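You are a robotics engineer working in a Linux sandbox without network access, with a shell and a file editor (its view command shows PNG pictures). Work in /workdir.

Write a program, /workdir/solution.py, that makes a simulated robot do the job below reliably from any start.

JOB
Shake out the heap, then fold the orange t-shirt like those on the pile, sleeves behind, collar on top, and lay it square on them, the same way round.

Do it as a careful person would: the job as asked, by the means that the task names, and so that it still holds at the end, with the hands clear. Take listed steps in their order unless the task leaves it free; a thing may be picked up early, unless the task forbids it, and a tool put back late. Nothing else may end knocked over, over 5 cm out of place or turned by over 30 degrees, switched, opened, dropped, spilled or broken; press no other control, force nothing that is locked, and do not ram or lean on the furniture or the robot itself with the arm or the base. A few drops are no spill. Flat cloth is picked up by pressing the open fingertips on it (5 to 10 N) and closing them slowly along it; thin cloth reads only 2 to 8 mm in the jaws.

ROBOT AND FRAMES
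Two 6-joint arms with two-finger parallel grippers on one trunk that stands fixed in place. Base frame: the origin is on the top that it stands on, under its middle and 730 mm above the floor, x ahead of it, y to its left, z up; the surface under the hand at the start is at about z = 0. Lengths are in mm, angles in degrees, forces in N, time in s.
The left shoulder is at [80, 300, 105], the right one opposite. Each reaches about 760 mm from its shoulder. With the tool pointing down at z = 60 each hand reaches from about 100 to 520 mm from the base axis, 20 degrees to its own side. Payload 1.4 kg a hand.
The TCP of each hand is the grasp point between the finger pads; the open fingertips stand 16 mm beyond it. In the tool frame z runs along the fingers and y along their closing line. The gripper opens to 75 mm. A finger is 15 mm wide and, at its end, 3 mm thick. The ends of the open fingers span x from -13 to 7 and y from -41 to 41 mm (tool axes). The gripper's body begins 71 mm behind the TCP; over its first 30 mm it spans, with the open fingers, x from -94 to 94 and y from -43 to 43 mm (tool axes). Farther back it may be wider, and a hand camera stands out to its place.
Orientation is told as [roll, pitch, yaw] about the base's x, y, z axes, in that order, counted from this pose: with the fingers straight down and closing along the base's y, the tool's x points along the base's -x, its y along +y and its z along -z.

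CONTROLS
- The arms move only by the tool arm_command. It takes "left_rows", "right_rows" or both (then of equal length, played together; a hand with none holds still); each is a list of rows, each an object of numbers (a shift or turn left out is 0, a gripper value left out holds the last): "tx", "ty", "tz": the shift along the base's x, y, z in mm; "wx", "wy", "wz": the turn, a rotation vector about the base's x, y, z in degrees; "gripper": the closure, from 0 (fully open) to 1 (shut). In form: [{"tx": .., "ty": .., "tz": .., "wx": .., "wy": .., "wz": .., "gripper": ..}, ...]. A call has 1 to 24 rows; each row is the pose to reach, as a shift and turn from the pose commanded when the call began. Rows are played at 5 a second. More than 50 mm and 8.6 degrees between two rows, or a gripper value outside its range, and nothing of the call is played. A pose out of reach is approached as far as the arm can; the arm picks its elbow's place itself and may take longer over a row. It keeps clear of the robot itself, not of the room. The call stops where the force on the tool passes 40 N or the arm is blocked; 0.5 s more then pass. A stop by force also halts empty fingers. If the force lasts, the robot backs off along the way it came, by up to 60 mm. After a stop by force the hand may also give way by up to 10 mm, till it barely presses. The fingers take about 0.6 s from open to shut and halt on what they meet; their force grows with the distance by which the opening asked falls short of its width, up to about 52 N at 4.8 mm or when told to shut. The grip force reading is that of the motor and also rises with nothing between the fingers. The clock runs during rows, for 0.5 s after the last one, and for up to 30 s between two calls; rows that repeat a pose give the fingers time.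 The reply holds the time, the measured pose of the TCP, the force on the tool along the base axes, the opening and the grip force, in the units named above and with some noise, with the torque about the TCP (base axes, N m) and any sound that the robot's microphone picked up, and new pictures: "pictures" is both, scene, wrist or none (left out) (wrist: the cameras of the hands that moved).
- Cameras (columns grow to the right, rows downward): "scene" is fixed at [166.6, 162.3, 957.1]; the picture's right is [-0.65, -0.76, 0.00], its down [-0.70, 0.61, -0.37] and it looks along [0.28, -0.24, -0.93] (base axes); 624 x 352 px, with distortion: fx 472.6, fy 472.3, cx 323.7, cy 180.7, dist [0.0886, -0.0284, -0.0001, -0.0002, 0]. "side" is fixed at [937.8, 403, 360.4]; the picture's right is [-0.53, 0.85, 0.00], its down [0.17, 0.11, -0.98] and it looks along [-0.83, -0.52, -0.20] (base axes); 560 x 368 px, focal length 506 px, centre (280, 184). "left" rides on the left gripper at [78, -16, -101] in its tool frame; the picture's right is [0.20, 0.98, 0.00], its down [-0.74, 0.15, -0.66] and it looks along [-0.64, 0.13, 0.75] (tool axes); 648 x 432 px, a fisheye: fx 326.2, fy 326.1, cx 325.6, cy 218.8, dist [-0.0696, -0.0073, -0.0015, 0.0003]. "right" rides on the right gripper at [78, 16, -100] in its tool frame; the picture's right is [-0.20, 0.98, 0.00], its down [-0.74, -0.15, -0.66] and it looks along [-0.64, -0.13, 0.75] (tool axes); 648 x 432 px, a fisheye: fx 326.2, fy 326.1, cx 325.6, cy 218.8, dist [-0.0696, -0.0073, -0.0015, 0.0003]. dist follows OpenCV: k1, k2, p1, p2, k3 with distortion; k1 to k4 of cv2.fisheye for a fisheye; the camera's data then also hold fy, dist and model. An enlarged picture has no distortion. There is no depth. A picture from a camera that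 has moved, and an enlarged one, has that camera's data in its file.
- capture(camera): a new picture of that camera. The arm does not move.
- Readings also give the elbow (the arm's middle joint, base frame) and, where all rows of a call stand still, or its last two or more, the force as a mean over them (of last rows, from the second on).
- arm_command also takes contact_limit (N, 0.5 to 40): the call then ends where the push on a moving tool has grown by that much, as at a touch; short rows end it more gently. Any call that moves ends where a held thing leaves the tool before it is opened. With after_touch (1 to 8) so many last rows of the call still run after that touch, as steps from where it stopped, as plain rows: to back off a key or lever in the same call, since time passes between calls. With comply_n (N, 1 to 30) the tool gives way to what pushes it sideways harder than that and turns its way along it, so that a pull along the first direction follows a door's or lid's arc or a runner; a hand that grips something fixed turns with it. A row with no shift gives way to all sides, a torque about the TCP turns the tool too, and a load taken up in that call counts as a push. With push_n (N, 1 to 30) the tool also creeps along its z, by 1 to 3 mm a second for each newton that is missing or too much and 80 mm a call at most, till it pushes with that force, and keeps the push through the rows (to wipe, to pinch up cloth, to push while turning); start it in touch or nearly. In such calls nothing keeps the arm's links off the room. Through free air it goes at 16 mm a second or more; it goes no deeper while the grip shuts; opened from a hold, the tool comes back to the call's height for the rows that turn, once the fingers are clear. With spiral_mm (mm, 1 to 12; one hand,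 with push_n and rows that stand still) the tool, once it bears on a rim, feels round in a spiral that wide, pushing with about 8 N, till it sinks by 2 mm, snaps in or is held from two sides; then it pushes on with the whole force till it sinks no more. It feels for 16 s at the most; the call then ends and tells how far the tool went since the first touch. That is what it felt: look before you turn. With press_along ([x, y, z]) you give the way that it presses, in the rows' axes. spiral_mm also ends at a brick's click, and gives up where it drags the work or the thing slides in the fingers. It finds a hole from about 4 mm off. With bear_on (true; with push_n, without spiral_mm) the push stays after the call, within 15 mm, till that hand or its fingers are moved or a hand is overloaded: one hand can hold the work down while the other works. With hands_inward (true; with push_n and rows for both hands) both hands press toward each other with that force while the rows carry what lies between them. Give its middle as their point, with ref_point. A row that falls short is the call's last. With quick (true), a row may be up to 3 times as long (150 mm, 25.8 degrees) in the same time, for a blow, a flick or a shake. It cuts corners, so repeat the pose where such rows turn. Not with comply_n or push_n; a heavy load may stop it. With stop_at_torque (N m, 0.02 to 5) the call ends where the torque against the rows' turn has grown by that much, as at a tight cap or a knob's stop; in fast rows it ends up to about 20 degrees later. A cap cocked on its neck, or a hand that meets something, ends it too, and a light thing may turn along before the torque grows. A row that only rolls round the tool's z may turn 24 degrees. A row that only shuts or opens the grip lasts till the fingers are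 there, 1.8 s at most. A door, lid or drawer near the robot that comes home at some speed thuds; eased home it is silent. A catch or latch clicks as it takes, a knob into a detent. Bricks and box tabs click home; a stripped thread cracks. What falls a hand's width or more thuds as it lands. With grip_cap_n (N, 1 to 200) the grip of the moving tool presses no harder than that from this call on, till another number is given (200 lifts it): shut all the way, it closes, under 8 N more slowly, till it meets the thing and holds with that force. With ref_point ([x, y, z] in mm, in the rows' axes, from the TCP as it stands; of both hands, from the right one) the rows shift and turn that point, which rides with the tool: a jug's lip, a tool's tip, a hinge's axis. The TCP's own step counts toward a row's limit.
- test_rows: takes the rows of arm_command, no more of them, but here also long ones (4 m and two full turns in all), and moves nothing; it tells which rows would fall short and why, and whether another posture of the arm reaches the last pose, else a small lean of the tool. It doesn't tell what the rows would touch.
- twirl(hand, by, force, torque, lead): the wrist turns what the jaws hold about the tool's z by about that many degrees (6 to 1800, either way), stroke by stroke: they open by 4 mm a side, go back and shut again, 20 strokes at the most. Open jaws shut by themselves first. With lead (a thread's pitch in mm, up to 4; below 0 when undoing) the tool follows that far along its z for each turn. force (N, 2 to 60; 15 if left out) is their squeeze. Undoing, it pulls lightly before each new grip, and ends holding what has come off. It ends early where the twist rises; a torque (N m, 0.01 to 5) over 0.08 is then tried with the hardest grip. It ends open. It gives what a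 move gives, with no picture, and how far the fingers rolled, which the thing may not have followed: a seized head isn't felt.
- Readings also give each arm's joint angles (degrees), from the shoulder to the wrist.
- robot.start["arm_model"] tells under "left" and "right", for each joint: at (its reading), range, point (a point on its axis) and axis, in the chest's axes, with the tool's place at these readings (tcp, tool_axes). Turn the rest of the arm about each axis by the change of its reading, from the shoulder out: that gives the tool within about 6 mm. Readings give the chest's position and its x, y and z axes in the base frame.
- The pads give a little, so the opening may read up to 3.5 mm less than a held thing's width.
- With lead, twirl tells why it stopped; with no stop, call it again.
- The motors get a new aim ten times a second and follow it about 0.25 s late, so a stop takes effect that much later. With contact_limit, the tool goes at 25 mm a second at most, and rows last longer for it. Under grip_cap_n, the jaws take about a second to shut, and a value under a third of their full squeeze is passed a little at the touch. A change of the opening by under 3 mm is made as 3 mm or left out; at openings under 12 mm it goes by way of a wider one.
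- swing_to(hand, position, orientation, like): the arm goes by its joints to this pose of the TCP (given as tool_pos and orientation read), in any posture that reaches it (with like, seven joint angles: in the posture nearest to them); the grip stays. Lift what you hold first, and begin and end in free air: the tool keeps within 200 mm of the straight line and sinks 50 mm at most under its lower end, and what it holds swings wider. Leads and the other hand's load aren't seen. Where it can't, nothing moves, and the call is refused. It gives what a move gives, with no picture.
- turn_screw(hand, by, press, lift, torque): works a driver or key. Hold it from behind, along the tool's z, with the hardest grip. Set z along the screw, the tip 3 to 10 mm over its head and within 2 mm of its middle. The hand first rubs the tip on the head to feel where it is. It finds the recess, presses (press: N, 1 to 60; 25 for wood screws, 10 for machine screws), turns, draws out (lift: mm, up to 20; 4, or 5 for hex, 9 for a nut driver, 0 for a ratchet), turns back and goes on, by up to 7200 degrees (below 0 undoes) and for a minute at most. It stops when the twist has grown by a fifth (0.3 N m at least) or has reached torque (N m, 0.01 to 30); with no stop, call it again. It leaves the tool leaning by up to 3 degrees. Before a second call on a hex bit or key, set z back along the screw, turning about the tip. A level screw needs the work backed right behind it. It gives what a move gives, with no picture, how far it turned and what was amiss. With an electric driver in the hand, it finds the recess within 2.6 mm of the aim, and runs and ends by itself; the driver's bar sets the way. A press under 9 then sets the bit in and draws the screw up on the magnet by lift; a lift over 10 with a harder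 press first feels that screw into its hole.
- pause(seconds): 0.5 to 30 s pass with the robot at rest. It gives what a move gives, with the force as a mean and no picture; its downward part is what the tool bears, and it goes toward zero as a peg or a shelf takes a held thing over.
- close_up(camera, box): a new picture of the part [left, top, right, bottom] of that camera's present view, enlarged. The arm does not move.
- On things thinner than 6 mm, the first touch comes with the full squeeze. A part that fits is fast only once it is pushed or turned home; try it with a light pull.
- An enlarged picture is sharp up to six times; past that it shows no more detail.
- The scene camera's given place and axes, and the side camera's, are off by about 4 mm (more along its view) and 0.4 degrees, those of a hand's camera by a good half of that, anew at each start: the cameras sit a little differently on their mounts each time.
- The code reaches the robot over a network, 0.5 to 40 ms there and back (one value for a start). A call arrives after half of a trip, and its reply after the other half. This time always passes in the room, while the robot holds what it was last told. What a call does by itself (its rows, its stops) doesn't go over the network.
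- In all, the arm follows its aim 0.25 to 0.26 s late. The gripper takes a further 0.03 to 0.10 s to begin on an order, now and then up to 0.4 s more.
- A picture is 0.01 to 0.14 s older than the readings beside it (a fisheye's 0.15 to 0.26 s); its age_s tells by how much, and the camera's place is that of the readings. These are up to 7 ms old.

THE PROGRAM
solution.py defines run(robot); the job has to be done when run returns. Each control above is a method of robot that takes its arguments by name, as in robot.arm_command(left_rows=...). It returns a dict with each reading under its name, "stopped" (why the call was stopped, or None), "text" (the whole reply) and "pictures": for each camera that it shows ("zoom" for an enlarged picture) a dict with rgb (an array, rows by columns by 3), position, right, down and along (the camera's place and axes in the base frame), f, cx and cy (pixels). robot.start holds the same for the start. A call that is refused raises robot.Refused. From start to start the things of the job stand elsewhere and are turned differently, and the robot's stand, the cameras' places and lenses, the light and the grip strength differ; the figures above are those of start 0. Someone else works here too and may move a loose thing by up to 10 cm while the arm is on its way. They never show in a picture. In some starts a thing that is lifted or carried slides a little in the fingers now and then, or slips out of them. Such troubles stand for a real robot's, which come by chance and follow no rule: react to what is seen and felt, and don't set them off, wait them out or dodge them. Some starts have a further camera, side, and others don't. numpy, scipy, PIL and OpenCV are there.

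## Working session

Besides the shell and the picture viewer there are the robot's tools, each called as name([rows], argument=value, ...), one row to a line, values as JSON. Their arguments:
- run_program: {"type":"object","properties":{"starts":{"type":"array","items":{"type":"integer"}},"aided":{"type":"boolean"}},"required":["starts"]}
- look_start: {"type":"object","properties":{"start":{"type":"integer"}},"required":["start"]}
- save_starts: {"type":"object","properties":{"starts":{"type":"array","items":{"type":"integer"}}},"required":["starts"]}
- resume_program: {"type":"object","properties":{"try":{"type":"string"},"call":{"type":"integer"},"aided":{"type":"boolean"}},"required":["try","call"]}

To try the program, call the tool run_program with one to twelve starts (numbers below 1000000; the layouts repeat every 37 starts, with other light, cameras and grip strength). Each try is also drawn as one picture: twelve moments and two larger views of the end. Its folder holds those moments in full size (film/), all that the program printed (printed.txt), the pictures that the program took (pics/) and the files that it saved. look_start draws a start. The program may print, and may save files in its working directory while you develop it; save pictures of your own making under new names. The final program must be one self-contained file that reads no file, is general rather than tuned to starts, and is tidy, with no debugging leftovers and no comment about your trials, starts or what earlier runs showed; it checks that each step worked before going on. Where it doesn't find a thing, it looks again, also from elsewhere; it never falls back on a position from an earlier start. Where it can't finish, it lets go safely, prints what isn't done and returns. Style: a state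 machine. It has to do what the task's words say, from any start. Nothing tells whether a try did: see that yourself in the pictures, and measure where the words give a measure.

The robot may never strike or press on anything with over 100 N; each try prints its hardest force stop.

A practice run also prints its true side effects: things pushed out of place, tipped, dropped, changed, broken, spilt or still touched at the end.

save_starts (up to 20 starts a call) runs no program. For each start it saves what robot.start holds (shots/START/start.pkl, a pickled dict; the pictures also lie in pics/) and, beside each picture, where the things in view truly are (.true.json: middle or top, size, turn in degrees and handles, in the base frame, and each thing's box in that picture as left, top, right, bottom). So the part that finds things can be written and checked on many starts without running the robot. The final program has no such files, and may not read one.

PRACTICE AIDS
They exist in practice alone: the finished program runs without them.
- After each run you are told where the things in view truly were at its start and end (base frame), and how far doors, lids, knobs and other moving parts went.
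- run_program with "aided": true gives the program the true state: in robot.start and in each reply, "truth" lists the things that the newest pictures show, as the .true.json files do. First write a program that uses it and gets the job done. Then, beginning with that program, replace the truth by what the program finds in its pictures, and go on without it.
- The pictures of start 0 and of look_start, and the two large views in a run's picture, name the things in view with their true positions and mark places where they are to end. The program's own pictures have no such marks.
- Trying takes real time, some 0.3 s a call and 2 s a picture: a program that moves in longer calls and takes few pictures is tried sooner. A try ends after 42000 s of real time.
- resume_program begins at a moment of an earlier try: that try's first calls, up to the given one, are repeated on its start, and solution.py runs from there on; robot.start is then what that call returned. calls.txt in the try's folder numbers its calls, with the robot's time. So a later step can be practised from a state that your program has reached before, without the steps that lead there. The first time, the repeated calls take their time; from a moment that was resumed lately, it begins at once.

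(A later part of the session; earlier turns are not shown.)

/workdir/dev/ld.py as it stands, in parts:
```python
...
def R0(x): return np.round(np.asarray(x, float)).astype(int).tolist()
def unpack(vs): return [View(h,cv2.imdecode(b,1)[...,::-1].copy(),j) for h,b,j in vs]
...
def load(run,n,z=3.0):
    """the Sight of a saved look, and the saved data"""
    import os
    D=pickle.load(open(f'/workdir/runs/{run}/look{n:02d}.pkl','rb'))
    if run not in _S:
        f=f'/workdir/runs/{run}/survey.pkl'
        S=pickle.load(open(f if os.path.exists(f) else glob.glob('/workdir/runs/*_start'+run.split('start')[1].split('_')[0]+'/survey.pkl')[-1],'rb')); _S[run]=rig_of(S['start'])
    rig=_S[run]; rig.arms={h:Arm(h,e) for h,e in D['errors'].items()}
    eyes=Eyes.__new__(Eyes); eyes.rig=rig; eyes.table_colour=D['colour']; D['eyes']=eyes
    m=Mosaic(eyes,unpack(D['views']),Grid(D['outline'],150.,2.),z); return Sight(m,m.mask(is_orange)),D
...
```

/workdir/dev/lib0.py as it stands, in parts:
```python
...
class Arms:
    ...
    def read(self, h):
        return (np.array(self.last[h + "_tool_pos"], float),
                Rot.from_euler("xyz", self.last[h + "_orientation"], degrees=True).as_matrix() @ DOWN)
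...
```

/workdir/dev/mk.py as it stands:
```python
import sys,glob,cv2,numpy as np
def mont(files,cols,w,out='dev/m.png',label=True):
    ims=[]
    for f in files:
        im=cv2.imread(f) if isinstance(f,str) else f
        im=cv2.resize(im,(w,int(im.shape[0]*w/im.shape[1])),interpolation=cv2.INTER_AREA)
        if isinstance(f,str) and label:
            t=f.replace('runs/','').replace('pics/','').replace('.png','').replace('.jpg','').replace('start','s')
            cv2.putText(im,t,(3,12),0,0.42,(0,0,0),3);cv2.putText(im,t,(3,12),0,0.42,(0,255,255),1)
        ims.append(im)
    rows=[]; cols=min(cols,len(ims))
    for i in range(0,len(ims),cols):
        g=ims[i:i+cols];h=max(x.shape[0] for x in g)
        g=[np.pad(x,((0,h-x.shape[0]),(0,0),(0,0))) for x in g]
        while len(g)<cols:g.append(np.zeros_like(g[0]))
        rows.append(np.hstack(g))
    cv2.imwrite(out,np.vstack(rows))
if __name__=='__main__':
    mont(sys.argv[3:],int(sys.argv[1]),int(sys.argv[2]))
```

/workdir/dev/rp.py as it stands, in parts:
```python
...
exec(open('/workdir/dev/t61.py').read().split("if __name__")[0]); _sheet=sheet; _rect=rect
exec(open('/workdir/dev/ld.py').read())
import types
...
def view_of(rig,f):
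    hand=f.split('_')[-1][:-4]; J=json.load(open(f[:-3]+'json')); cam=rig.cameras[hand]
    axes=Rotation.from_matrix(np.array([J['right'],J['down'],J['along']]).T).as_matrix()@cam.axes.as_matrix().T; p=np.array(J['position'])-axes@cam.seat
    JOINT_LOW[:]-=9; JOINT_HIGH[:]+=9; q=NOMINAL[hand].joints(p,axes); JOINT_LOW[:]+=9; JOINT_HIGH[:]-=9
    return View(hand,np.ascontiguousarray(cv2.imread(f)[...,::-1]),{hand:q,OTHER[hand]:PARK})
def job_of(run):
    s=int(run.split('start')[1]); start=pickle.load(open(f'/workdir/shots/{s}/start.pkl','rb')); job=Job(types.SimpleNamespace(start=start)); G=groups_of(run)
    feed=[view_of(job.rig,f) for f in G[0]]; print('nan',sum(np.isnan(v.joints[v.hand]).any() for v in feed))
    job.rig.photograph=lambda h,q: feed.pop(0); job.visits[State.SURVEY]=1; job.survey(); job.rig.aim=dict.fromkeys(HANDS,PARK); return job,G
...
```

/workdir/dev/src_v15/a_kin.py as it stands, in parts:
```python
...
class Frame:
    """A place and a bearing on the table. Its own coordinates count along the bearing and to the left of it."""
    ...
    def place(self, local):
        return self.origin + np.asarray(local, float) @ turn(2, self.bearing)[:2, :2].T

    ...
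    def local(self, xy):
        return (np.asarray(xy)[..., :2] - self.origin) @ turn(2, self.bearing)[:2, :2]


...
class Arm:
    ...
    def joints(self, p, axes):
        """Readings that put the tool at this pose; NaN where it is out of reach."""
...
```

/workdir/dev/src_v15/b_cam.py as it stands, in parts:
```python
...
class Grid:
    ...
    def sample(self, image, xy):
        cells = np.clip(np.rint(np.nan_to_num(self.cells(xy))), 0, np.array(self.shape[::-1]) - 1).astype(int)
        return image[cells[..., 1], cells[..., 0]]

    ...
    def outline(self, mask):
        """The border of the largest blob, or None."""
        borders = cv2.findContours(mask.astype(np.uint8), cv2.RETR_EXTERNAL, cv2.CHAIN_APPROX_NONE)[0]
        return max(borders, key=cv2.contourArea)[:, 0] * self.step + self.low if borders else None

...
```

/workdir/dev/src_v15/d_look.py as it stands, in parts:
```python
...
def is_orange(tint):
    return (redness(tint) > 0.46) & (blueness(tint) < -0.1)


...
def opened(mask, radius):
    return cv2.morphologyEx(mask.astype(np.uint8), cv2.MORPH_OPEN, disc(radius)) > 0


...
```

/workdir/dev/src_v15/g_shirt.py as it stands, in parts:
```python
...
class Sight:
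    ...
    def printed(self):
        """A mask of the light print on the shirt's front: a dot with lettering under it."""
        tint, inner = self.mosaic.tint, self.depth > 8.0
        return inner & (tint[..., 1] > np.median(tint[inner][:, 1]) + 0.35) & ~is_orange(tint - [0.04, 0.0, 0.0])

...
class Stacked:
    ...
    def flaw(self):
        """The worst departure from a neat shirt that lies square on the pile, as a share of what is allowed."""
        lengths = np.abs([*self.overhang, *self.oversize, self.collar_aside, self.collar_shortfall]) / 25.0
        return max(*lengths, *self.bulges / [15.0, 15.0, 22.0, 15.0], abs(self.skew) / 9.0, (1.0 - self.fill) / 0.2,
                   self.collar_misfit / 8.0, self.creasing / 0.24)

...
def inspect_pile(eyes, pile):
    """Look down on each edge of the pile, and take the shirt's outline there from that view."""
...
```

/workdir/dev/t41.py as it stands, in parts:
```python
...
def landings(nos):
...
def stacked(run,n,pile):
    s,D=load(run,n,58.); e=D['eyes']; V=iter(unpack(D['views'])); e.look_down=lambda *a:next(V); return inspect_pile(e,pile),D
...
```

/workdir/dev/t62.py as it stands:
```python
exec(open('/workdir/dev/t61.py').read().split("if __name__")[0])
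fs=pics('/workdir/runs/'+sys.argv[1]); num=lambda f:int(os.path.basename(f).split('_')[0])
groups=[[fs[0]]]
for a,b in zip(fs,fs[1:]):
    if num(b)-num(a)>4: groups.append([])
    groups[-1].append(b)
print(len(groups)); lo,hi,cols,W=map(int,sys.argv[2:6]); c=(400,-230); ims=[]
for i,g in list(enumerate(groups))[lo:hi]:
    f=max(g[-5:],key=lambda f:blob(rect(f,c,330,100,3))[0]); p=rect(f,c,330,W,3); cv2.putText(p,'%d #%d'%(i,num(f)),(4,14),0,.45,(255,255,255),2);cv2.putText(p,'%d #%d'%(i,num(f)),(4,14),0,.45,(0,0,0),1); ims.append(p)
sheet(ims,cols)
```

View /workdir/dev/m.png

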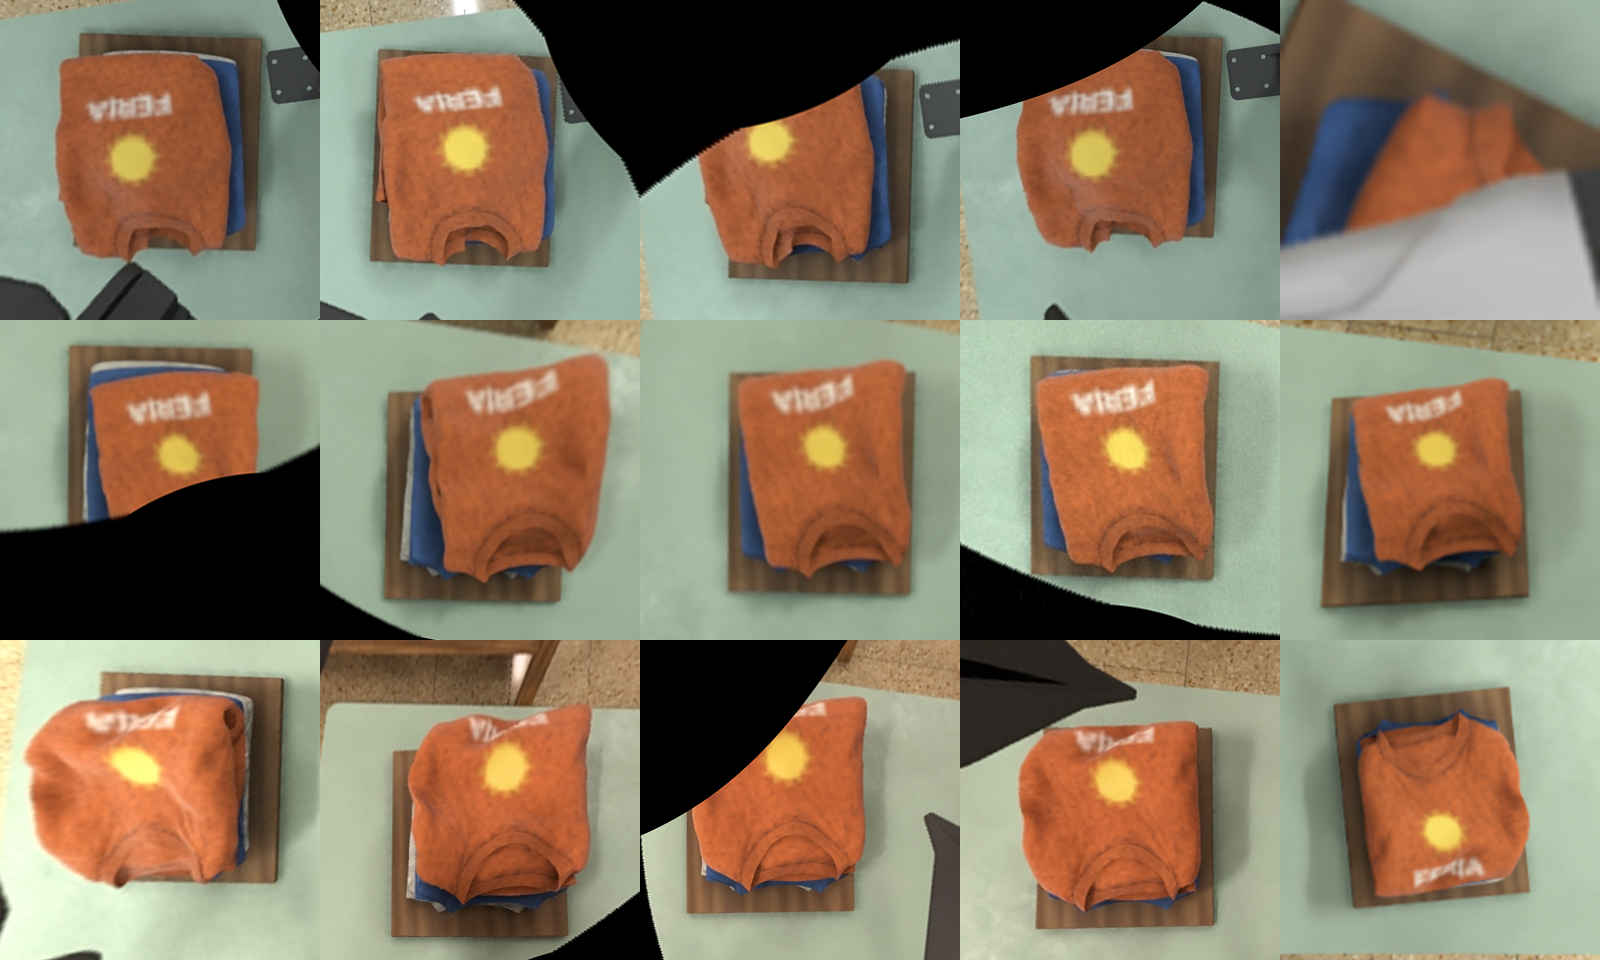

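```bash
cd /workdir/dev; cat t41.py | head -30; cat > t65.py <<'EOF'
exec(open('/workdir/dev/t41.py').read().split("if __name__=='__main__':\n  ims")[0])
def height(eyes,views,k,z=58.,margin=5.,pct=97):
    s=k.sight; m=s.mosaic; out=[]
    for v,t,d in zip(views,m.tints,m.details):
        o=s.grid.outline(opened(is_orange(t)&(d>0),2))
        if o is None: continue
        c=eyes.rig.cameras[v.hand].place(eyes.rig.arms[v.hand],v.joints[v.hand])[0]
        hs=np.arange(0.,90.,2.); P=o[:,None]+(c[:2]-o)[:,None]*(hs/(c[2]-z))[:,None]
        ins=s.grid.sample(s.depth,P)>-margin; ok=ins.any(1)
        out.append(z+np.percentile(hs[ins.argmax(1)][ok],pct))
    return out
if __name__=='__main__':
  R=[]
  for run,n,pile,top_z in landings(sys.argv[1:]):
    k,D=stacked(run,n,pile); V=unpack(D['views']); h=height(D['eyes'],V,k); h2=height(D['eyes'],V,k,margin=8.,pct=94); R.append((top_z,max(h),max(h2)))
    print(run,n,top_z,R0(h),R0(h2),'%.2f'%k.flaw(),flush=True)
  print(np.corrcoef(np.array(R,float).T)*100)
EOF
timeout 550 python3 t65.py 095 096
```

```text
exec(open('/workdir/dev/t40.py').read().split("if __name__")[0])
def landings(nos):
    for no in nos:
        for d in sorted(glob.glob(f'/workdir/runs/{no}*'),key=lambda d:int(re.search(r'start(\d+)',d)[1])):
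            if not os.path.exists(d+'/log.txt'): continue
            pile=Frame(np.array([432.,170.]),18.4) if "148" in d else Frame(np.array([474.,202.]),-23.); over=None
            for l in open(d+'/log.txt'):
                if m:=re.match(r'PILE \[(-?\d+), (-?\d+)\] (\S+)',l): pile=Frame(np.array([float(m[1]),float(m[2])]),float(m[3]))
                if l.startswith('OVERH'): over=l
                if over and (m:=re.match(r'LOOK (\d+)',l)): yield d.split('/')[-1],int(m[1]),pile,over.split()[-1]; over=None
def stacked(run,n,pile):
    s,D=load(run,n,58.); e=D['eyes']; V=iter(unpack(D['views'])); e.look_down=lambda *a:next(V); return inspect_pile(e,pile),D
def upright_pic(tint,grid,pile,half=150):
    g=Grid([0.,0.],half,1.); c=grid.cells(pile.place(g.points)).astype('f4'); return show(cv2.remap(tint.astype('f4'),c[...,0],c[...,1],cv2.INTER_CUBIC))
def sheet(ims,cols):
    ims=ims+[0*ims[0]]*(-len(ims)%cols); cv2.imwrite('/workdir/dev/m.png',np.vstack([np.hstack(ims[i:i+cols]) for i in range(0,len(ims),cols)]))
def label(im,*t):
    for i,x in enumerate(t): cv2.putText(im,x,(2,12+13*i),0,.42,(0,0,0),3,16); cv2.putText(im,x,(2,12+13*i),0,.42,(255,255,255),1,16)
    return im
if __name__=='__main__':
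  ims=[]; seen=set()
  for run,n,pile,top_z in landings(sys.argv[1:]):
    if run in seen: continue
    seen.add(run); k,D=stacked(run,n,pile); m=k.sight.mosaic; i=m.details[:,k.sight.mask].mean(1).argmax()
    ims.append(label(upright_pic(m.tints[i],m.grid,pile,135),f'{run} {n} z{top_z}','flaw %.2f'%k.flaw()))
  sheet(ims,6)
095_start222 16 88.0 [58, 60, 59, 58] [58, 58, 58, 58] 1.16
095_start226 26 99.0 [60, 68, 58, 58] [58, 58, 58, 58] 1.73
095_start226 27 96.0 [58, 58, 77, 58] [58, 58, 72, 58] 1.25
095_start226 28 91.0 [58, 64, 66, 58] [58, 58, 62, 58] 0.98
095_start228 12 97.0 [58, 58, 58, 58] [58, 58, 58, 58] 1.76
095_start228 13 99.0 [58, 60, 58, 58] [58, 58, 58, 58] 2.06
095_start229 17 96.0 [76, 61, 70, 58] [70, 58, 58, 58] 0.78
095_start231 10 94.0 [58, 58, 69, 64] [58, 58, 64, 58] 0.89
095_start231 11 92.0 [68, 58, 72, 60] [58, 58, 68, 58] 0.89
095_start232 25 108.0 [66, 60, 64, 64] [60, 58, 58, 58] 1.50
095_start232 26 96.0 [68, 58, 63, 60] [62, 58, 58, 58] 1.43
095_start232 27 94.0 [68, 60, 65, 62] [62, 58, 58, 58] 1.10
095_start232 28 103.0 [76, 58, 72, 62] [68, 58, 60, 58] 1.79
095_start232 29 104.0 [76, 62, 68, 58] [68, 58, 62, 58] 1.44
095_start232 30 102.0 [72, 64, 68, 58] [66, 58, 60, 58] 1.71
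095_start232 31 104.0 [66, 58, 64, 68] [58, 58, 58, 60] 2.39
095_start239 9 95.0 [58, 58, 58, 58] [58, 58, 58, 58] 1.21
095_start239 10 92.0 [58, 58, 58, 60] [58, 58, 58, 58] 1.19
095_start239 23 107.0 [66, 58, 62, 64] [58, 58, 58, 58] 1.09
095_start239 24 109.0 [58, 68, 64, 68] [58, 58, 58, 58] 1.05
095_start239 25 100.0 [58, 72, 66, 68] [58, 59, 58, 58] 1.45
095_start239 26 93.0 [60, 58, 58, 58] [58, 58, 58, 58] 1.41
095_start247 12 100.0 [58, 61, 78, 58] [58, 58, 58, 58] 1.15
095_start247 13 92.0 [58, 59, 58, 60] [58, 58, 58, 58] 0.89
095_start247 14 96.0 [58, 58, 68, 58] [58, 58, 58, 58] 0.71
095_start252 24 94.0 [58, 61, 58, 79] [58, 58, 58, 74] 1.34
095_start252 25 92.0 [62, 66, 58, 82] [58, 58, 58, 78] 1.94
095_start252 26 88.0 [78, 68, 58, 86] [62, 64, 58, 82] 1.74
095_start254 12 99.0 [78, 72, 58, 64] [71, 58, 58, 58] 1.95
095_start254 13 122.0 [64, 60, 58, 78] [58, 58, 58, 66] 1.91
095_start254 14 94.0 [64, 62, 58, 64] [58, 58, 58, 58] 1.75
095_start254 15 97.0 [64, 60, 58, 66] [58, 58, 58, 60] 1.90
095_start254 16 99.0 [76, 68, 58, 78] [64, 58, 58, 70] 1.72
095_start255 11 96.0 [62, 66, 68, 68] [58, 58, 62, 58] 0.76
096_start263 15 94.0 [58, 60, 74, 58] [58, 58, 69, 58] 0.72
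096_start265 10 117.0 [86, 58, 96, 86] [66, 58, 84, 74] 1.39
096_start265 11 101.0 [62, 80, 64, 70] [58, 68, 58, 64] 1.25
096_start265 12 99.0 [60, 72, 58, 64] [58, 60, 58, 58] 0.95
096_start265 13 96.0 [68, 60, 64, 74] [58, 58, 58, 64] 0.81
096_start267 13 104.0 [58, 68, 58, 58] [58, 60, 58, 58] 1.43
096_start267 14 94.0 [58, 74, 71, 68] [58, 64, 58, 58] 1.18
096_start267 15 85.0 [58, 62, 60, 59] [58, 58, 58, 58] 1.43
096_start267 16 90.0 [58, 74, 68, 62] [58, 68, 58, 58] 1.47
096_start267 17 91.0 [58, 76, 73, 62] [58, 68, 64, 58] 1.22
096_start270 11 94.0 [68, 68, 70, 68] [58, 60, 64, 58] 0.95
096_start272 9 93.0 [62, 65, 62, 58] [58, 58, 58, 58] 1.02
096_start272 10 90.0 [62, 62, 62, 58] [58, 58, 58, 58] 1.14
096_start272 11 93.0 [58, 68, 58, 60] [58, 58, 58, 58] 1.07
096_start272 12 89.0 [58, 64, 58, 58] [58, 58, 58, 58] 1.02
096_start272 13 86.0 [58, 62, 58, 59] [58, 58, 58, 58] 1.05
096_start272 39 102.0 [64, 70, 58, 58] [58, 62, 58, 58] 0.91
096_start272 40 93.0 [58, 65, 62, 58] [58, 58, 58, 58] 0.84
096_start278 9 94.0 [62, 58, 58, 58] [58, 58, 58, 58] 0.54
096_start280 14 89.0 [58, 58, 68, 64] [58, 58, 60, 58] 0.83
096_start283 8 90.0 [70, 58, 58, 62] [58, 58, 58, 58] 0.63
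096_start284 13 104.0 [62, 58, 58, 58] [58, 58, 58, 58] 1.14
096_start284 14 94.0 [58, 58, 62, 62] [58, 58, 58, 58] 0.86
096_start291 30 95.0 [70, 58, 58, 72] [64, 58, 58, 66] 0.84
096_start293 11 88.0 [70, 58, 60, 58] [66, 58, 58, 58] 0.92
096_start293 12 87.0 [64, 58, 60, 58] [60, 58, 58, 58] 0.93
096_start293 13 84.0 [62, 58, 64, 60] [58, 58, 58, 58] 0.99
096_start293 26 89.0 [66, 58, 58, 58] [62, 58, 58, 58] 0.90
096_start293 27 89.0 [62, 58, 58, 58] [60, 58, 58, 58] 0.94
096_start293 28 94.0 [66, 58, 60, 58] [62, 58, 58, 58] 0.85
096_start294 16 101.0 [78, 68, 84, 70] [58, 58, 73, 64] 1.45
096_start294 17 106.0 [77, 68, 86, 60] [58, 58, 78, 58] 1.09
096_start294 18 103.0 [82, 70, 90, 64] [60, 58, 76, 58] 1.37
096_start294 19 98.0 [62, 70, 62, 64] [58, 60, 58, 58] 1.10
096_start294 20 98.0 [58, 73, 60, 66] [58, 58, 58, 59] 0.99
[[100.   43.6  25.4]
 [ 43.6 100.   88.4]
 [ 25.4  88.4 100. ]]
```

```bash
cd /workdir/dev; cat > t66.py <<'EOF'
exec(open('/workdir/dev/rp.py').read())
exec('def height'+open('/workdir/dev/t65.py').read().split('def height')[1].split("if __name__")[0])
def one(s):
    job,G=job_of(f'{sys.argv[1]}_start{s}'); V=[view_of(job.rig,f) for f in G[-1][-4:]]; it=iter(V); job.eyes.look_down=lambda *a:next(it); k=inspect_pile(job.eyes,job.pile)
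    del job.eyes.look_down, job.rig.photograph; job.eyes.postures=None; pickle.dump((job.eyes,V,job.pile),open(f'/tmp/fin{s}.pkl','wb'))
    print(s,R0(k.overhang),'b',R0(k.bulges),'skew %.0f fill %.2f collar %.0f %.1f sh %.0f cr %.2f flaw %.2f'%(k.skew,k.fill,k.collar_aside,k.collar_misfit,k.collar_shortfall,k.creasing,k.flaw()),R0(height(job.eyes,V,k)),R0(height(job.eyes,V,k,margin=8.,pct=94)),flush=True)
import multiprocessing as mp
with mp.Pool(2) as p: p.map(one,[int(a) for a in sys.argv[2:]],1)
EOF
timeout 550 python3 t66.py 097 300 301 302 303 304 305 307 308 309 310 311 | grep -v "^nan"
```

```text
300 [1, 0, -2, 6] b [5, 3, 10, 1] skew 6 fill 0.83 collar -6 3.3 sh 16 cr 0.12 flaw 0.85 [58, 60, 82, 62] [58, 58, 76, 58]
301 [-3, -16, 7, 5] b [1, 2, 9, 4] skew -1 fill 0.89 collar -5 3.3 sh -7 cr 0.12 flaw 0.63 [58, 64, 58, 60] [58, 58, 58, 58]
303 [0, -15, -3, 11] b [1, 2, 12, 8] skew 2 fill 0.86 collar 19 5.2 sh -7 cr 0.13 flaw 0.78 [74, 58, 68, 58] [68, 58, 58, 58]
302 [1, 22, 10, -19] b [1, 3, 6, 3] skew 3 fill 0.86 collar 0 4.8 sh 12 cr 0.13 flaw 0.88 [58, 58, 58, 62] [58, 58, 58, 58]
304 [-8, -16, 4, 14] b [4, 7, 11, 6] skew 4 fill 0.83 collar -8 3.4 sh -3 cr 0.13 flaw 0.83 [58, 70, 58, 58] [58, 64, 58, 58]
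305 [-9, -15, 2, -2] b [2, 3, 10, 5] skew -3 fill 0.85 collar -4 2.9 sh -0 cr 0.16 flaw 0.76 [64, 58, 74, 72] [58, 58, 64, 58]
307 [6, -12, -16, 16] b [2, 3, 9, 2] skew 5 fill 0.87 collar -6 3.2 sh -4 cr 0.09 flaw 0.65 [58, 64, 66, 64] [58, 58, 60, 58]
308 [7, 4, 1, -13] b [1, 8, 13, 2] skew 2 fill 0.86 collar -3 5.4 sh -6 cr 0.12 flaw 0.68 [58, 58, 62, 58] [58, 58, 58, 58]
309 [4, -17, 8, 14] b [2, 10, 6, 3] skew -3 fill 0.86 collar 1 4.7 sh -2 cr 0.10 flaw 0.68 [70, 60, 58, 58] [64, 58, 58, 58]
310 [-11, -4, -4, -8] b [1, 5, 8, 10] skew -1 fill 0.86 collar -0 3.6 sh 2 cr 0.17 flaw 0.72 [77, 58, 80, 68] [65, 58, 68, 58]
311 [-4, 3, -14, -1] b [2, 5, 10, 1] skew 0 fill 0.89 collar -9 3.4 sh -18 cr 0.14 flaw 0.71 [78, 78, 74, 76] [72, 66, 64, 64]
```

```bash
cd /workdir; grep -l -i "def .*pat\b\|def .*pat(\|flatten\|def plan_press\|def plan_pat" dev/src_v*/*.py dev/*.py runs/*/solution.py 2>/dev/null | sed 's/_start.*//' | uniq | head -30; grep -h -i -A6 "def plan_pat\|def pat(" dev/src_v*/*.py dev/*.py | head -50; python3 - <<'EOF'
import pickle
D=pickle.load(open('/workdir/runs/096_start278/look09.pkl','rb'))
for k in ('orange t-shirt','folded blue t-shirt','folded white t-shirt','linen board'): print(D['truth'].get(k))
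EOF
for s in 278 283 280 270 263 291; do grep -h "^LOOK" runs/096_start$s/log.txt | tail -7 | grep -o "LOOK [0-9]* [0-9]* #[0-9]* [a-z_]*\|'top_z': [0-9]*" | awk '{printf "%s ", $NF}'; echo; done
```

```text
runs/049
runs/050
runs/051
runs/052
runs/053
runs/054
runs/055
runs/056
runs/057
runs/058
runs/059
runs/060
runs/061
runs/062
runs/063
runs/064
runs/065
{'name': 'orange t-shirt', 'centre': [477.0, 249.0, 65.0], 'corners': [[371.0, 171.0, 61.0], [566.0, 168.0, 67.0], [570.0, 332.0, 68.0], [380.0, 339.0, 51.0]], 'top_z': 94.0, 'own_corners': [[398.0, 274.0, 57.0], [413.0, 262.0, 58.0], [457.0, 225.0, 75.0], [470.0, 216.0, 59.0]], 'lies_open': 0.26, 'neck': [360.0, 252.0, 51.0]}
{'name': 'folded blue t-shirt', 'centre': [460.0, 240.0, 39.0], 'size': [189.0, 229.0, 21.0], 'yaw': 86.0, 'tilt': 0, 'foot_top_z': [29.0, 50.0]}
{'name': 'folded white t-shirt', 'centre': [462.0, 254.0, 18.0], 'size': [189.0, 229.0, 21.0], 'yaw': 84.0, 'tilt': 0, 'foot_top_z': [6.0, 30.0]}
{'name': 'linen board', 'centre': [462.0, 245.0, 4.0], 'size': [230.0, 270.0, 8.0], 'yaw': 85.0, 'tilt': 0, 'foot_top_z': [0.0, 8.0]}
fold_sides 26 fold_sides 30 fold_sides 36 fold_sides 37 fold_in_half 47 stack 41 square_up 94 
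fold_sides 40 fold_sides 41 fold_sides 41 fold_sides 41 fold_in_half 40 stack 39 square_up 90 
fold_sides 36 fold_in_half 36 stack 41 stack 41 smooth 40 stack 40 square_up 89 
fold_sides 31 fold_sides 37 fold_sides 44 fold_in_half 46 smooth 50 stack 44 square_up 94 
fold_sides 26 fold_sides 35 fold_sides 34 fold_sides 34 fold_in_half 41 stack 39 square_up 94 
fold_sides 43 fold_sides 46 fold_in_half 46 stack 40 smooth 39 stack 40 square_up 95 
```

```bash
cd /workdir; grep -h -i -B1 -A14 "def .*pat\b\|def .*pat(\|def .*flatten\|def plan_press\|def plan_pat" $(ls runs/065*/solution.py | head -1) | head -70; grep -n -i "pat(\|flatten" $(ls runs/065*/solution.py | head -1)
```

```text
    f = k.pile; us = np.array([80, 40, 0, -40, -70]); log('NOTE sides', R0(k.sight.reach(f.turned(90), -us)), R0(k.sight.reach(f.turned(-90), us)))
def pat(robot, j, k, u, prof, opening=50., slant=0., across=0.):
    H = j.hands; strokes = {}
    for hand, side in zip(HANDS, (1, -1)):
        f = j.pile.ahead(u).turned(90. * side); edge = np.nanmax(k.sight.reach(f, [-30, 0, 30]))
        strokes[hand] = Stroke(upright(f, np.array([[edge + 22, prof[0][1]], *prof]), 0.), j.pile.bearing - side * across, 20., slant=slant, opening=opening, wipe=at_height(25 * heading(f.bearing), 0.))
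    plan = H.plan(strokes); log('PAT', brief(plan)); flush_look()
    H.rig.travel({h: r.postures[0] for h, r in plan.items()}, dict.fromkeys(HANDS, opening)); H.advance(plan, slice(1, 3), GENTLE); H.advance(plan, slice(3, -3), CREEP); H.rig.flush()
    zoom(robot, at_height(j.pile.origin, 60.)); H.advance(plan, slice(-3, None), GENTLE)
def check(robot, j):
    k = inspect_pile(j.eyes, j.pile); widths(k); zoom(robot, at_height(j.pile.origin, 60.)); return k
def plan_carry2(hands, packet, pile, back=22., banks=(-20, 50, 50, -10), narrow=0., wipe=24., inset=12.):
    sides = [packet.frame.ahead(back).turned(deg) for deg in (-90.0, 90.0)]
    points = at_height([side.place([packet.sight.reach(side, [0.0])[0] - inset, 0.0]) for side in sides], 3.0)
    raised = upright(Frame(points.mean(0)[:2], packet.frame.bearing), RAISING, 3.0)
    for leeway, run in itertools.product((15.0, 45.0), HANGING - np.array([0.0, 35.0, 60.0])):
--
            log('ATT', [[att(r, i) for i in range(2, 19, 3)] for r in plan.values()]); return plan
def pat(robot, j, k, u, prof, opening=60., bank=0.):
    H = j.hands; strokes = {}
    for hand, side in zip(HANDS, (1, -1)):
        f = j.pile.ahead(u).turned(90. * side); edge = np.nanmax(k.sight.reach(f, [-30, 0, 30]))
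        strokes[hand] = Stroke(upright(f, np.array([[edge + 22, prof[0][1]], *prof]), 0.), j.pile.bearing, 20., bank=-side * bank, opening=opening, wipe=at_height(45 * heading(f.bearing), 0.))
    plan = H.plan(strokes); log('PAT', brief(plan)); flush_look()
    H.rig.travel({h: r.postures[0] for h, r in plan.items()}, dict.fromkeys(HANDS, opening)); H.advance(plan, slice(1, 3), GENTLE); H.advance(plan, slice(3, -3), CREEP); H.rig.flush()
    zoom(robot, at_height(j.pile.origin, 60.)); H.advance(plan, slice(-3, None), GENTLE)
def plan_lift(hands, packet, pile, hang, inset=26., opening=66., slant=6., press=8., banks=(15, -35, -35, 15), wipe=30.):
    sides = [packet.frame.ahead(hang).turned(deg) for deg in (-90.0, 90.0)]
    points = at_height([side.place([packet.sight.reach(side, [0.0])[0] - inset, 0.0]) for side in sides], 3.0); k = (hang + 5) / HANGING
    raised = upright(Frame(points.mean(0)[:2], packet.frame.bearing + 180), k * RAISING, 3.0)
    for leeway in (15.0, 45.0):
        laid = upright(pile.turned(180.).ahead(hang - 110.), k * LAYING, PILE_TOP)
        way = np.vstack([raised, np.linspace(raised[-1], laid[0], 4)[1:-1], laid]); n = np.arange(len(way))
1831:def pat(robot, j, k, u, prof, opening=50., slant=0., across=0.):
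1854:def pat(robot, j, k, u, prof, opening=60., bank=0.):
```

```bash
cd /workdir; cat dev/s2.py | head -30; python3 dev/s2.py 096 | cut -c1-330 | head -60; python3 dev/t62.py 097_start306 48 83 9 176
```

```text
"""s2.py RUNNO [starts]: short story of each try"""
import sys,glob,re
for d in sorted(glob.glob(f'/workdir/runs/{sys.argv[1]}*'),key=lambda d:int(re.search(r'start(\d+)',d)[1])):
    s=re.search(r'start(\d+)',d)[1]
    if sys.argv[2:] and s not in sys.argv[2:]: continue
    out=f'== {s} ({int(s)%37}) '; n=0; pk=''
    for l in open(d+'/log.txt'):
        l=l.strip()
        if l.startswith('PINCH'): n+=1
        elif m:=re.match(r'STATE (\w+) -> (\w+) call (\d+) t (\d+) real (\d+)',l):
            if m[2] not in('SMOOTH','STACK') and m[1]!='survey': out+=f'{n}p {m[2]}#{m[3]}/{m[5]} '
            n=0
            if m[1]=='stack': out+=pk+' '
        elif l.startswith('PACKET'): pk=l[7:].replace(', ',',')
        elif l.startswith('OVERH'): out+='\n    '+l[29:].replace(', ',',')+' '
        elif l.startswith(('SETB','HALT','Trace')) or 'Error' in l: out+='{'+l[:60]+'} '
    print(out)
== 263 (4) 9p FOLD_SIDES#238/2373 4p FOLD_IN_HALF#285/2638 1p SQUARE_UP#311/3047 [392,166] 150.9 [226,168] short 2 fill 0.92 
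    [-8,2,5,-7] b [4,4,8,3] skew -1 fill 0.86 collar 12 3.7 sh 15 cr 0.09 flaw 0.71 True 94.0 0p DONE#320/3059 
== 265 (6) 4p FOLD_SIDES#152/995 4p FOLD_IN_HALF#200/1285 1p SQUARE_UP#229/1772 [437,-179] 212.9 [225,177] short -6 fill 0.91 
    [-10,-12,-13,12] b [5,5,9,2] skew 6 fill 0.78 collar -1 5.3 sh 35 cr 0.12 flaw 1.41 True 117.0 
    [-6,9,5,-3] b [5,4,14,3] skew 5 fill 0.79 collar 9 3.8 sh 31 cr 0.09 flaw 1.26 True 101.0 
    [11,12,-4,-4] b [2,5,13,5] skew 1 fill 0.81 collar 9 2.9 sh 9 cr 0.10 flaw 0.95 True 99.0 
    [5,-3,-3,11] b [2,3,15,2] skew 2 fill 0.84 collar 7 2.9 sh 19 cr 0.10 flaw 0.81 True 96.0 3p DONE#275/2246 
== 267 (8) 4p FOLD_SIDES#154/1076 4p FOLD_IN_HALF#201/1376 {SETBACK stack a hand has not caught all layers} [412,-232] 199.0 [211,170] short -10 fill 0.87 1p SQUARE_UP#276/2180 [419,-279] 172.0 [215,164] short -5 fill 0.88 
    [-8,11,2,1] b [8,8,9,20] skew -9 fill 0.71 collar 4 5.6 sh -9 cr 0.21 flaw 1.44 True 104.0 
    [-10,-3,5,4] b [6,8,11,10] skew -4 fill 0.76 collar -3 5.2 sh -11 cr 0.12 flaw 1.19 True 94.0 
    [17,-5,-19,5] b [12,5,2,8] skew -5 fill 0.80 collar 1 8.3 sh -36 cr 0.15 flaw 1.03 True 85.0 
    [20,-13,-28,4] b [5,2,2,1] skew 1 fill 0.86 collar -1 7.8 sh -36 cr 0.17 flaw 1.12 True 90.0 
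    [17,6,-27,-1] b [6,2,2,1] skew -5 fill 0.83 collar -1 7.7 sh -27 cr 0.15 flaw 1.08 True 91.0 4p SHAKE_OUT#345/2808 {SETBACK spread_by_tips the shirt clings to a finger} {SETBACK shake_out the shirt clings to a finger} 7p FOLD_SIDES#467/3863 4p FOLD_IN_HALF#512/4062 0p SHAKE_OUT#535/4243 [321,-308] 175.7 [225,198] short 35 fi
== 270 (11) 4p FOLD_SIDES#158/1120 4p FOLD_IN_HALF#201/1436 1p SQUARE_UP#233/1885 [400,-217] 185.7 [213,187] short -20 fill 0.90 
    [-7,8,-11,-12] b [1,3,2,2] skew 1 fill 0.86 collar -2 6.2 sh -22 cr 0.13 flaw 0.77 True 94.0 0p DONE#243/1897 
== 272 (13) 2p FOLD_SIDES#128/638 4p FOLD_IN_HALF#171/942 1p SQUARE_UP#209/1564 [411,-171] 222.6 [218,175] short -3 fill 0.90 
    [7,22,6,-19] b [3,7,15,3] skew 5 fill 0.79 collar 3 4.1 sh -1 cr 0.15 flaw 1.03 True 93.0 
    [4,16,6,3] b [3,8,13,6] skew 6 fill 0.78 collar -6 3.2 sh 1 cr 0.15 flaw 1.12 True 90.0 
    [4,8,2,10] b [3,2,15,6] skew 4 fill 0.79 collar -12 2.8 sh -5 cr 0.21 flaw 1.07 True 93.0 
    [15,7,-9,7] b [2,4,14,6] skew 2 fill 0.80 collar -4 4.3 sh -12 cr 0.23 flaw 1.01 True 89.0 
    [14,7,-10,18] b [1,3,16,9] skew 3 fill 0.79 collar -11 2.8 sh -6 cr 0.17 flaw 1.05 True 86.0 4p SHAKE_OUT#275/2219 4p FOLD_SIDES#359/3118 {SETBACK fold_sides a hand is empty} 5p FOLD_IN_HALF#417/3355 0p SHAKE_OUT#431/3452 [477,-184] 212.1 [222,216] short -10 fill 0.86 {SETBACK spread_by_hem a move ended early: stopped in row
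    [-18,3,2,-23] b [1,5,7,3] skew 1 fill 0.87 collar 19 5.2 sh 1 cr 0.15 flaw 0.91 True 102.0 
    [-14,-1,4,1] b [1,4,11,7] skew 3 fill 0.83 collar 6 4.4 sh 5 cr 0.11 flaw 0.85 True 93.0 1p DONE#678/5275 
== 278 (19) 3p FOLD_SIDES#148/909 4p FOLD_IN_HALF#192/1181 1p SQUARE_UP#217/1654 [446,-129] 219.5 [226,180] short -2 fill 0.92 
    [1,4,2,-11] b [1,6,8,3] skew 2 fill 0.89 collar -3 4.3 sh -4 cr 0.13 flaw 0.54 True 94.0 0p DONE#225/1662 
== 280 (21) 5p FOLD_SIDES#169/1408 4p FOLD_IN_HALF#215/1696 {SETBACK stack a hand has not caught all layers} [429,-223] 205.0 [223,190] short 9 fill 0.90 1p SQUARE_UP#288/2374 [439,-280] 171.3 [220,191] short 12 fill 0.89 
    [-5,1,5,13] b [2,3,7,12] skew -3 fill 0.85 collar 9 3.0 sh 2 cr 0.15 flaw 0.83 True 89.0 0p DONE#298/2386 
== 283 (24) 2p FOLD_SIDES#127/726 4p FOLD_IN_HALF#170/1025 1p SQUARE_UP#198/1516 [435,-189] 201.9 [227,184] short -10 fill 0.95 
    [0,16,5,-14] b [1,6,7,3] skew -0 fill 0.90 collar -0 3.0 sh -5 cr 0.14 flaw 0.63 True 90.0 0p DONE#207/1527 
== 284 (25) 6p FOLD_SIDES#182/1415 4p FOLD_IN_HALF#225/1723 1p SQUARE_UP#262/2219 [418,147] 146.2 [214,175] short 6 fill 0.90 
    [-23,8,-5,2] b [2,5,9,8] skew 2 fill 0.83 collar 6 2.3 sh 23 cr 0.07 flaw 1.14 True 104.0 
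    [4,5,-20,2] b [1,2,12,9] skew 2 fill 0.83 collar 8 1.9 sh 5 cr 0.11 flaw 0.86 True 94.0 1p DONE#282/2378 
== 291 (32) {SETBACK spread_by_tips the shirt clings to a finger} {SETBACK shake_out the shirt clings to a finger} 7p FOLD_SIDES#214/2118 4p FOLD_IN_HALF#256/2441 0p SHAKE_OUT#287/2817 [194,-11] 163.4 [208,178] short 51 fill 0.77 8p FOLD_SIDES#417/4158 4p FOLD_IN_HALF#462/4376 [363,84] 197.8 [217,178] short -2 fill 0.95 1p SQUAR
    [-2,-5,1,-1] b [5,1,13,3] skew 3 fill 0.83 collar -4 3.9 sh 16 cr 0.20 flaw 0.84 True 95.0 0p DONE#521/4864 
== 293 (34) 5p FOLD_SIDES#173/1431 4p FOLD_IN_HALF#217/1733 1p SQUARE_UP#244/2174 [411,-166] 215.5 [217,190] short 1 fill 0.90 
    [-4,22,8,-18] b [3,5,11,3] skew 4 fill 0.85 collar 1 2.6 sh 1 cr 0.16 flaw 0.86 True 88.0 
    [4,21,5,2] b [6,8,9,2] skew 7 fill 0.81 collar -7 2.2 sh -0 cr 0.12 flaw 0.93 True 87.0 
    [-1,15,4,11] b [2,4,10,2] skew 6 fill 0.83 collar -10 2.4 sh -10 cr 0.12 flaw 1.01 True 84.0 2p SHAKE_OUT#279/2443 4p FOLD_SIDES#360/3176 {SETBACK fold_sides a hand is empty} 5p FOLD_IN_HALF#417/3438 1p SQUARE_UP#451/3763 [318,-243] 219.1 [208,191] short 15 fill 0.88 
    [-6,22,8,-13] b [5,9,10,1] skew 2 fill 0.84 collar -10 4.2 sh -1 cr 0.12 flaw 0.90 True 89.0 
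    [-4,12,5,12] b [1,8,11,5] skew 5 fill 0.81 collar -17 2.3 sh -3 cr 0.12 flaw 0.94 True 89.0 
    [-5,18,7,3] b [2,7,12,1] skew 2 fill 0.85 collar -13 2.9 sh -4 cr 0.15 flaw 0.83 True 94.0 2p DONE#486/3958 
== 294 (35) 6p FOLD_SIDES#196/1550 {SETBACK fold_sides a hand is empty} 5p FOLD_IN_HALF#253/1917 [285,-236] 188.2 [195,190] short 14 fill 0.88 {SETBACK stack the shirt clings to a finger} 1p SQUARE_UP#324/2735 [411,216] 214.0 [214,178] short -11 fill 0.74 
    [-4,13,-17,-8] b [2,21,2,7] skew 1 fill 0.80 collar -4 5.6 sh -4 cr 0.29 flaw 1.43 True 101.0 {SETBACK square_up the shirt clings to a finger} 
    [-3,-5,-22,12] b [2,15,1,5] skew 4 fill 0.78 collar -15 4.1 sh -5 cr 0.17 flaw 1.08 True 106.0 {SETBACK square_up a move ended early: stopped in row 11 (lef} 
    [-2,-7,-23,15] b [3,20,1,8] skew 5 fill 0.72 collar -14 4.2 sh -9 cr 0.30 flaw 1.39 True 103.0 
    [-8,28,-11,-10] b [8,12,1,4] skew 5 fill 0.78 collar -11 3.9 sh -10 cr 0.17 flaw 1.10 True 98.0 
    [2,19,-11,-10] b [10,2,2,7] skew 2 fill 0.83 collar -6 3.8 sh -25 cr 0.19 flaw 0.83 True 98.0 4p DONE#389/3340 
83
```

View /workdir/dev/m.png

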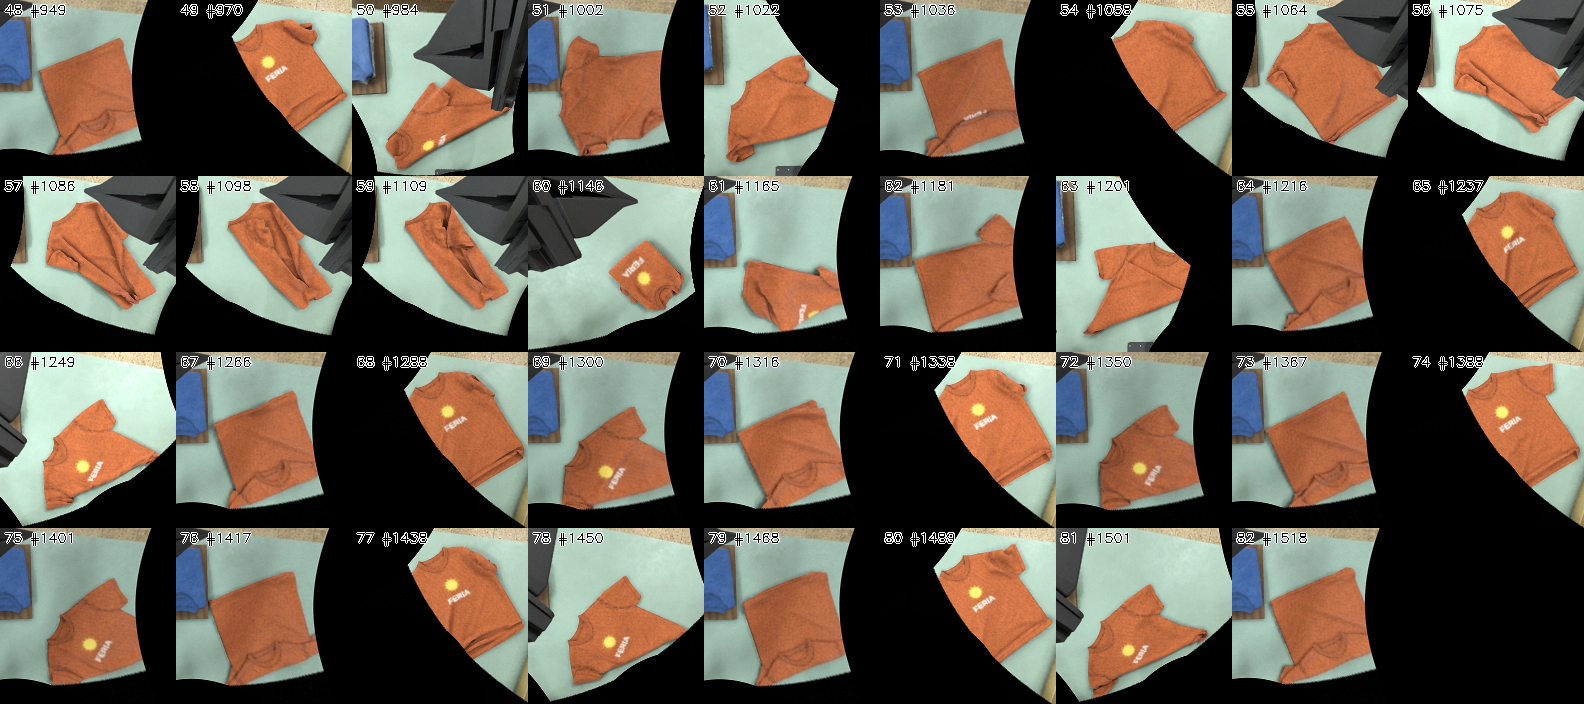

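```bash
cd /workdir/dev; cat > t67.py <<'EOF'
exec(open('/workdir/dev/ld.py').read())
import os
C=[]
for d in sorted(glob.glob('/workdir/runs/0[3-9]*_start*/log.txt')):
    run=d.split('/')[-2]; body=None
    if not os.path.exists(d.replace('log.txt','survey.pkl')) or int(run[:3])<37: continue
    for l in open(d):
        if m:=re.match(r'BODY \[(-?\d+), (-?\d+)\] (-?\d+) len (\d+)',l): body=body or [int(x) for x in m.groups()]
        if m:=re.match(r'LOOK (\d+)',l):
            if body and body[3]<360 and 'fold' not in l: C.append((run,int(m[1]),body))
            body=None
def one(c):
    run,n,b=c
    try: s,D=load(run,n)
    except Exception as e: return None
    T=D['truth'].get('orange t-shirt')
    if not T: return None
    o=np.array(T['own_corners']); f=Frame(np.array(b[:2],float),b[2]); L=f.local(o)
    if abs(L[0,1]-L[1,1])<200 or abs(L[:2,0]).max()>60: return None
    return b[3],int(s.printed().sum()),int(np.sign(L[0,1]-L[1,1])),run,n
import multiprocessing as mp
with mp.Pool(2) as p: R=[r for r in p.map(one,C,4) if r]
for sg in (1,-1): print(sg,sorted((r[0],r[1]) for r in R if r[2]==sg))
EOF
timeout 550 python3 t67.py
```

```text
1 [(270, 350), (271, 358), (271, 398), (272, 0), (272, 439), (273, 423), (274, 367), (274, 386), (275, 439), (276, 449), (278, 390), (279, 448), (280, 441), (281, 0), (283, 211), (285, 0), (291, 0), (292, 0), (294, 0), (295, 0), (296, 0), (296, 0), (296, 0), (296, 102), (296, 256), (297, 0), (297, 0), (297, 50), (298, 0), (298, 21), (299, 0), (300, 0), (300, 0), (300, 3), (301, 0), (302, 0), (302, 0), (302, 0), (302, 17), (302, 163), (302, 326), (304, 0), (304, 0), (304, 3), (305, 0), (305, 0), (306, 3), (306, 111), (307, 0), (307, 7), (308, 96), (308, 267), (308, 386), (309, 0), (309, 293), (310, 0), (311, 0), (311, 90), (312,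 73), (313, 0), (314, 244), (316, 26), (316, 422), (318, 115), (322, 50), (322, 332), (325, 696), (327, 370), (329, 799), (330, 697), (331, 565), (334, 349), (337, 754), (355, 593)]
-1 [(260, 0), (261, 0), (262, 0), (266, 0), (266, 0), (269, 0), (290, 0), (293, 0), (298, 0), (301, 0), (301, 0), (301, 0), (302, 0), (302, 0), (303, 0), (303, 0), (304, 0), (305, 0), (305, 0), (306, 0), (306, 0), (306, 0), (307, 0), (307, 0), (310, 0), (313, 0), (313, 0), (315, 0), (326, 0), (336, 0), (338, 0), (339, 0), (346, 0), (348, 0), (352, 0), (358, 0)]
```

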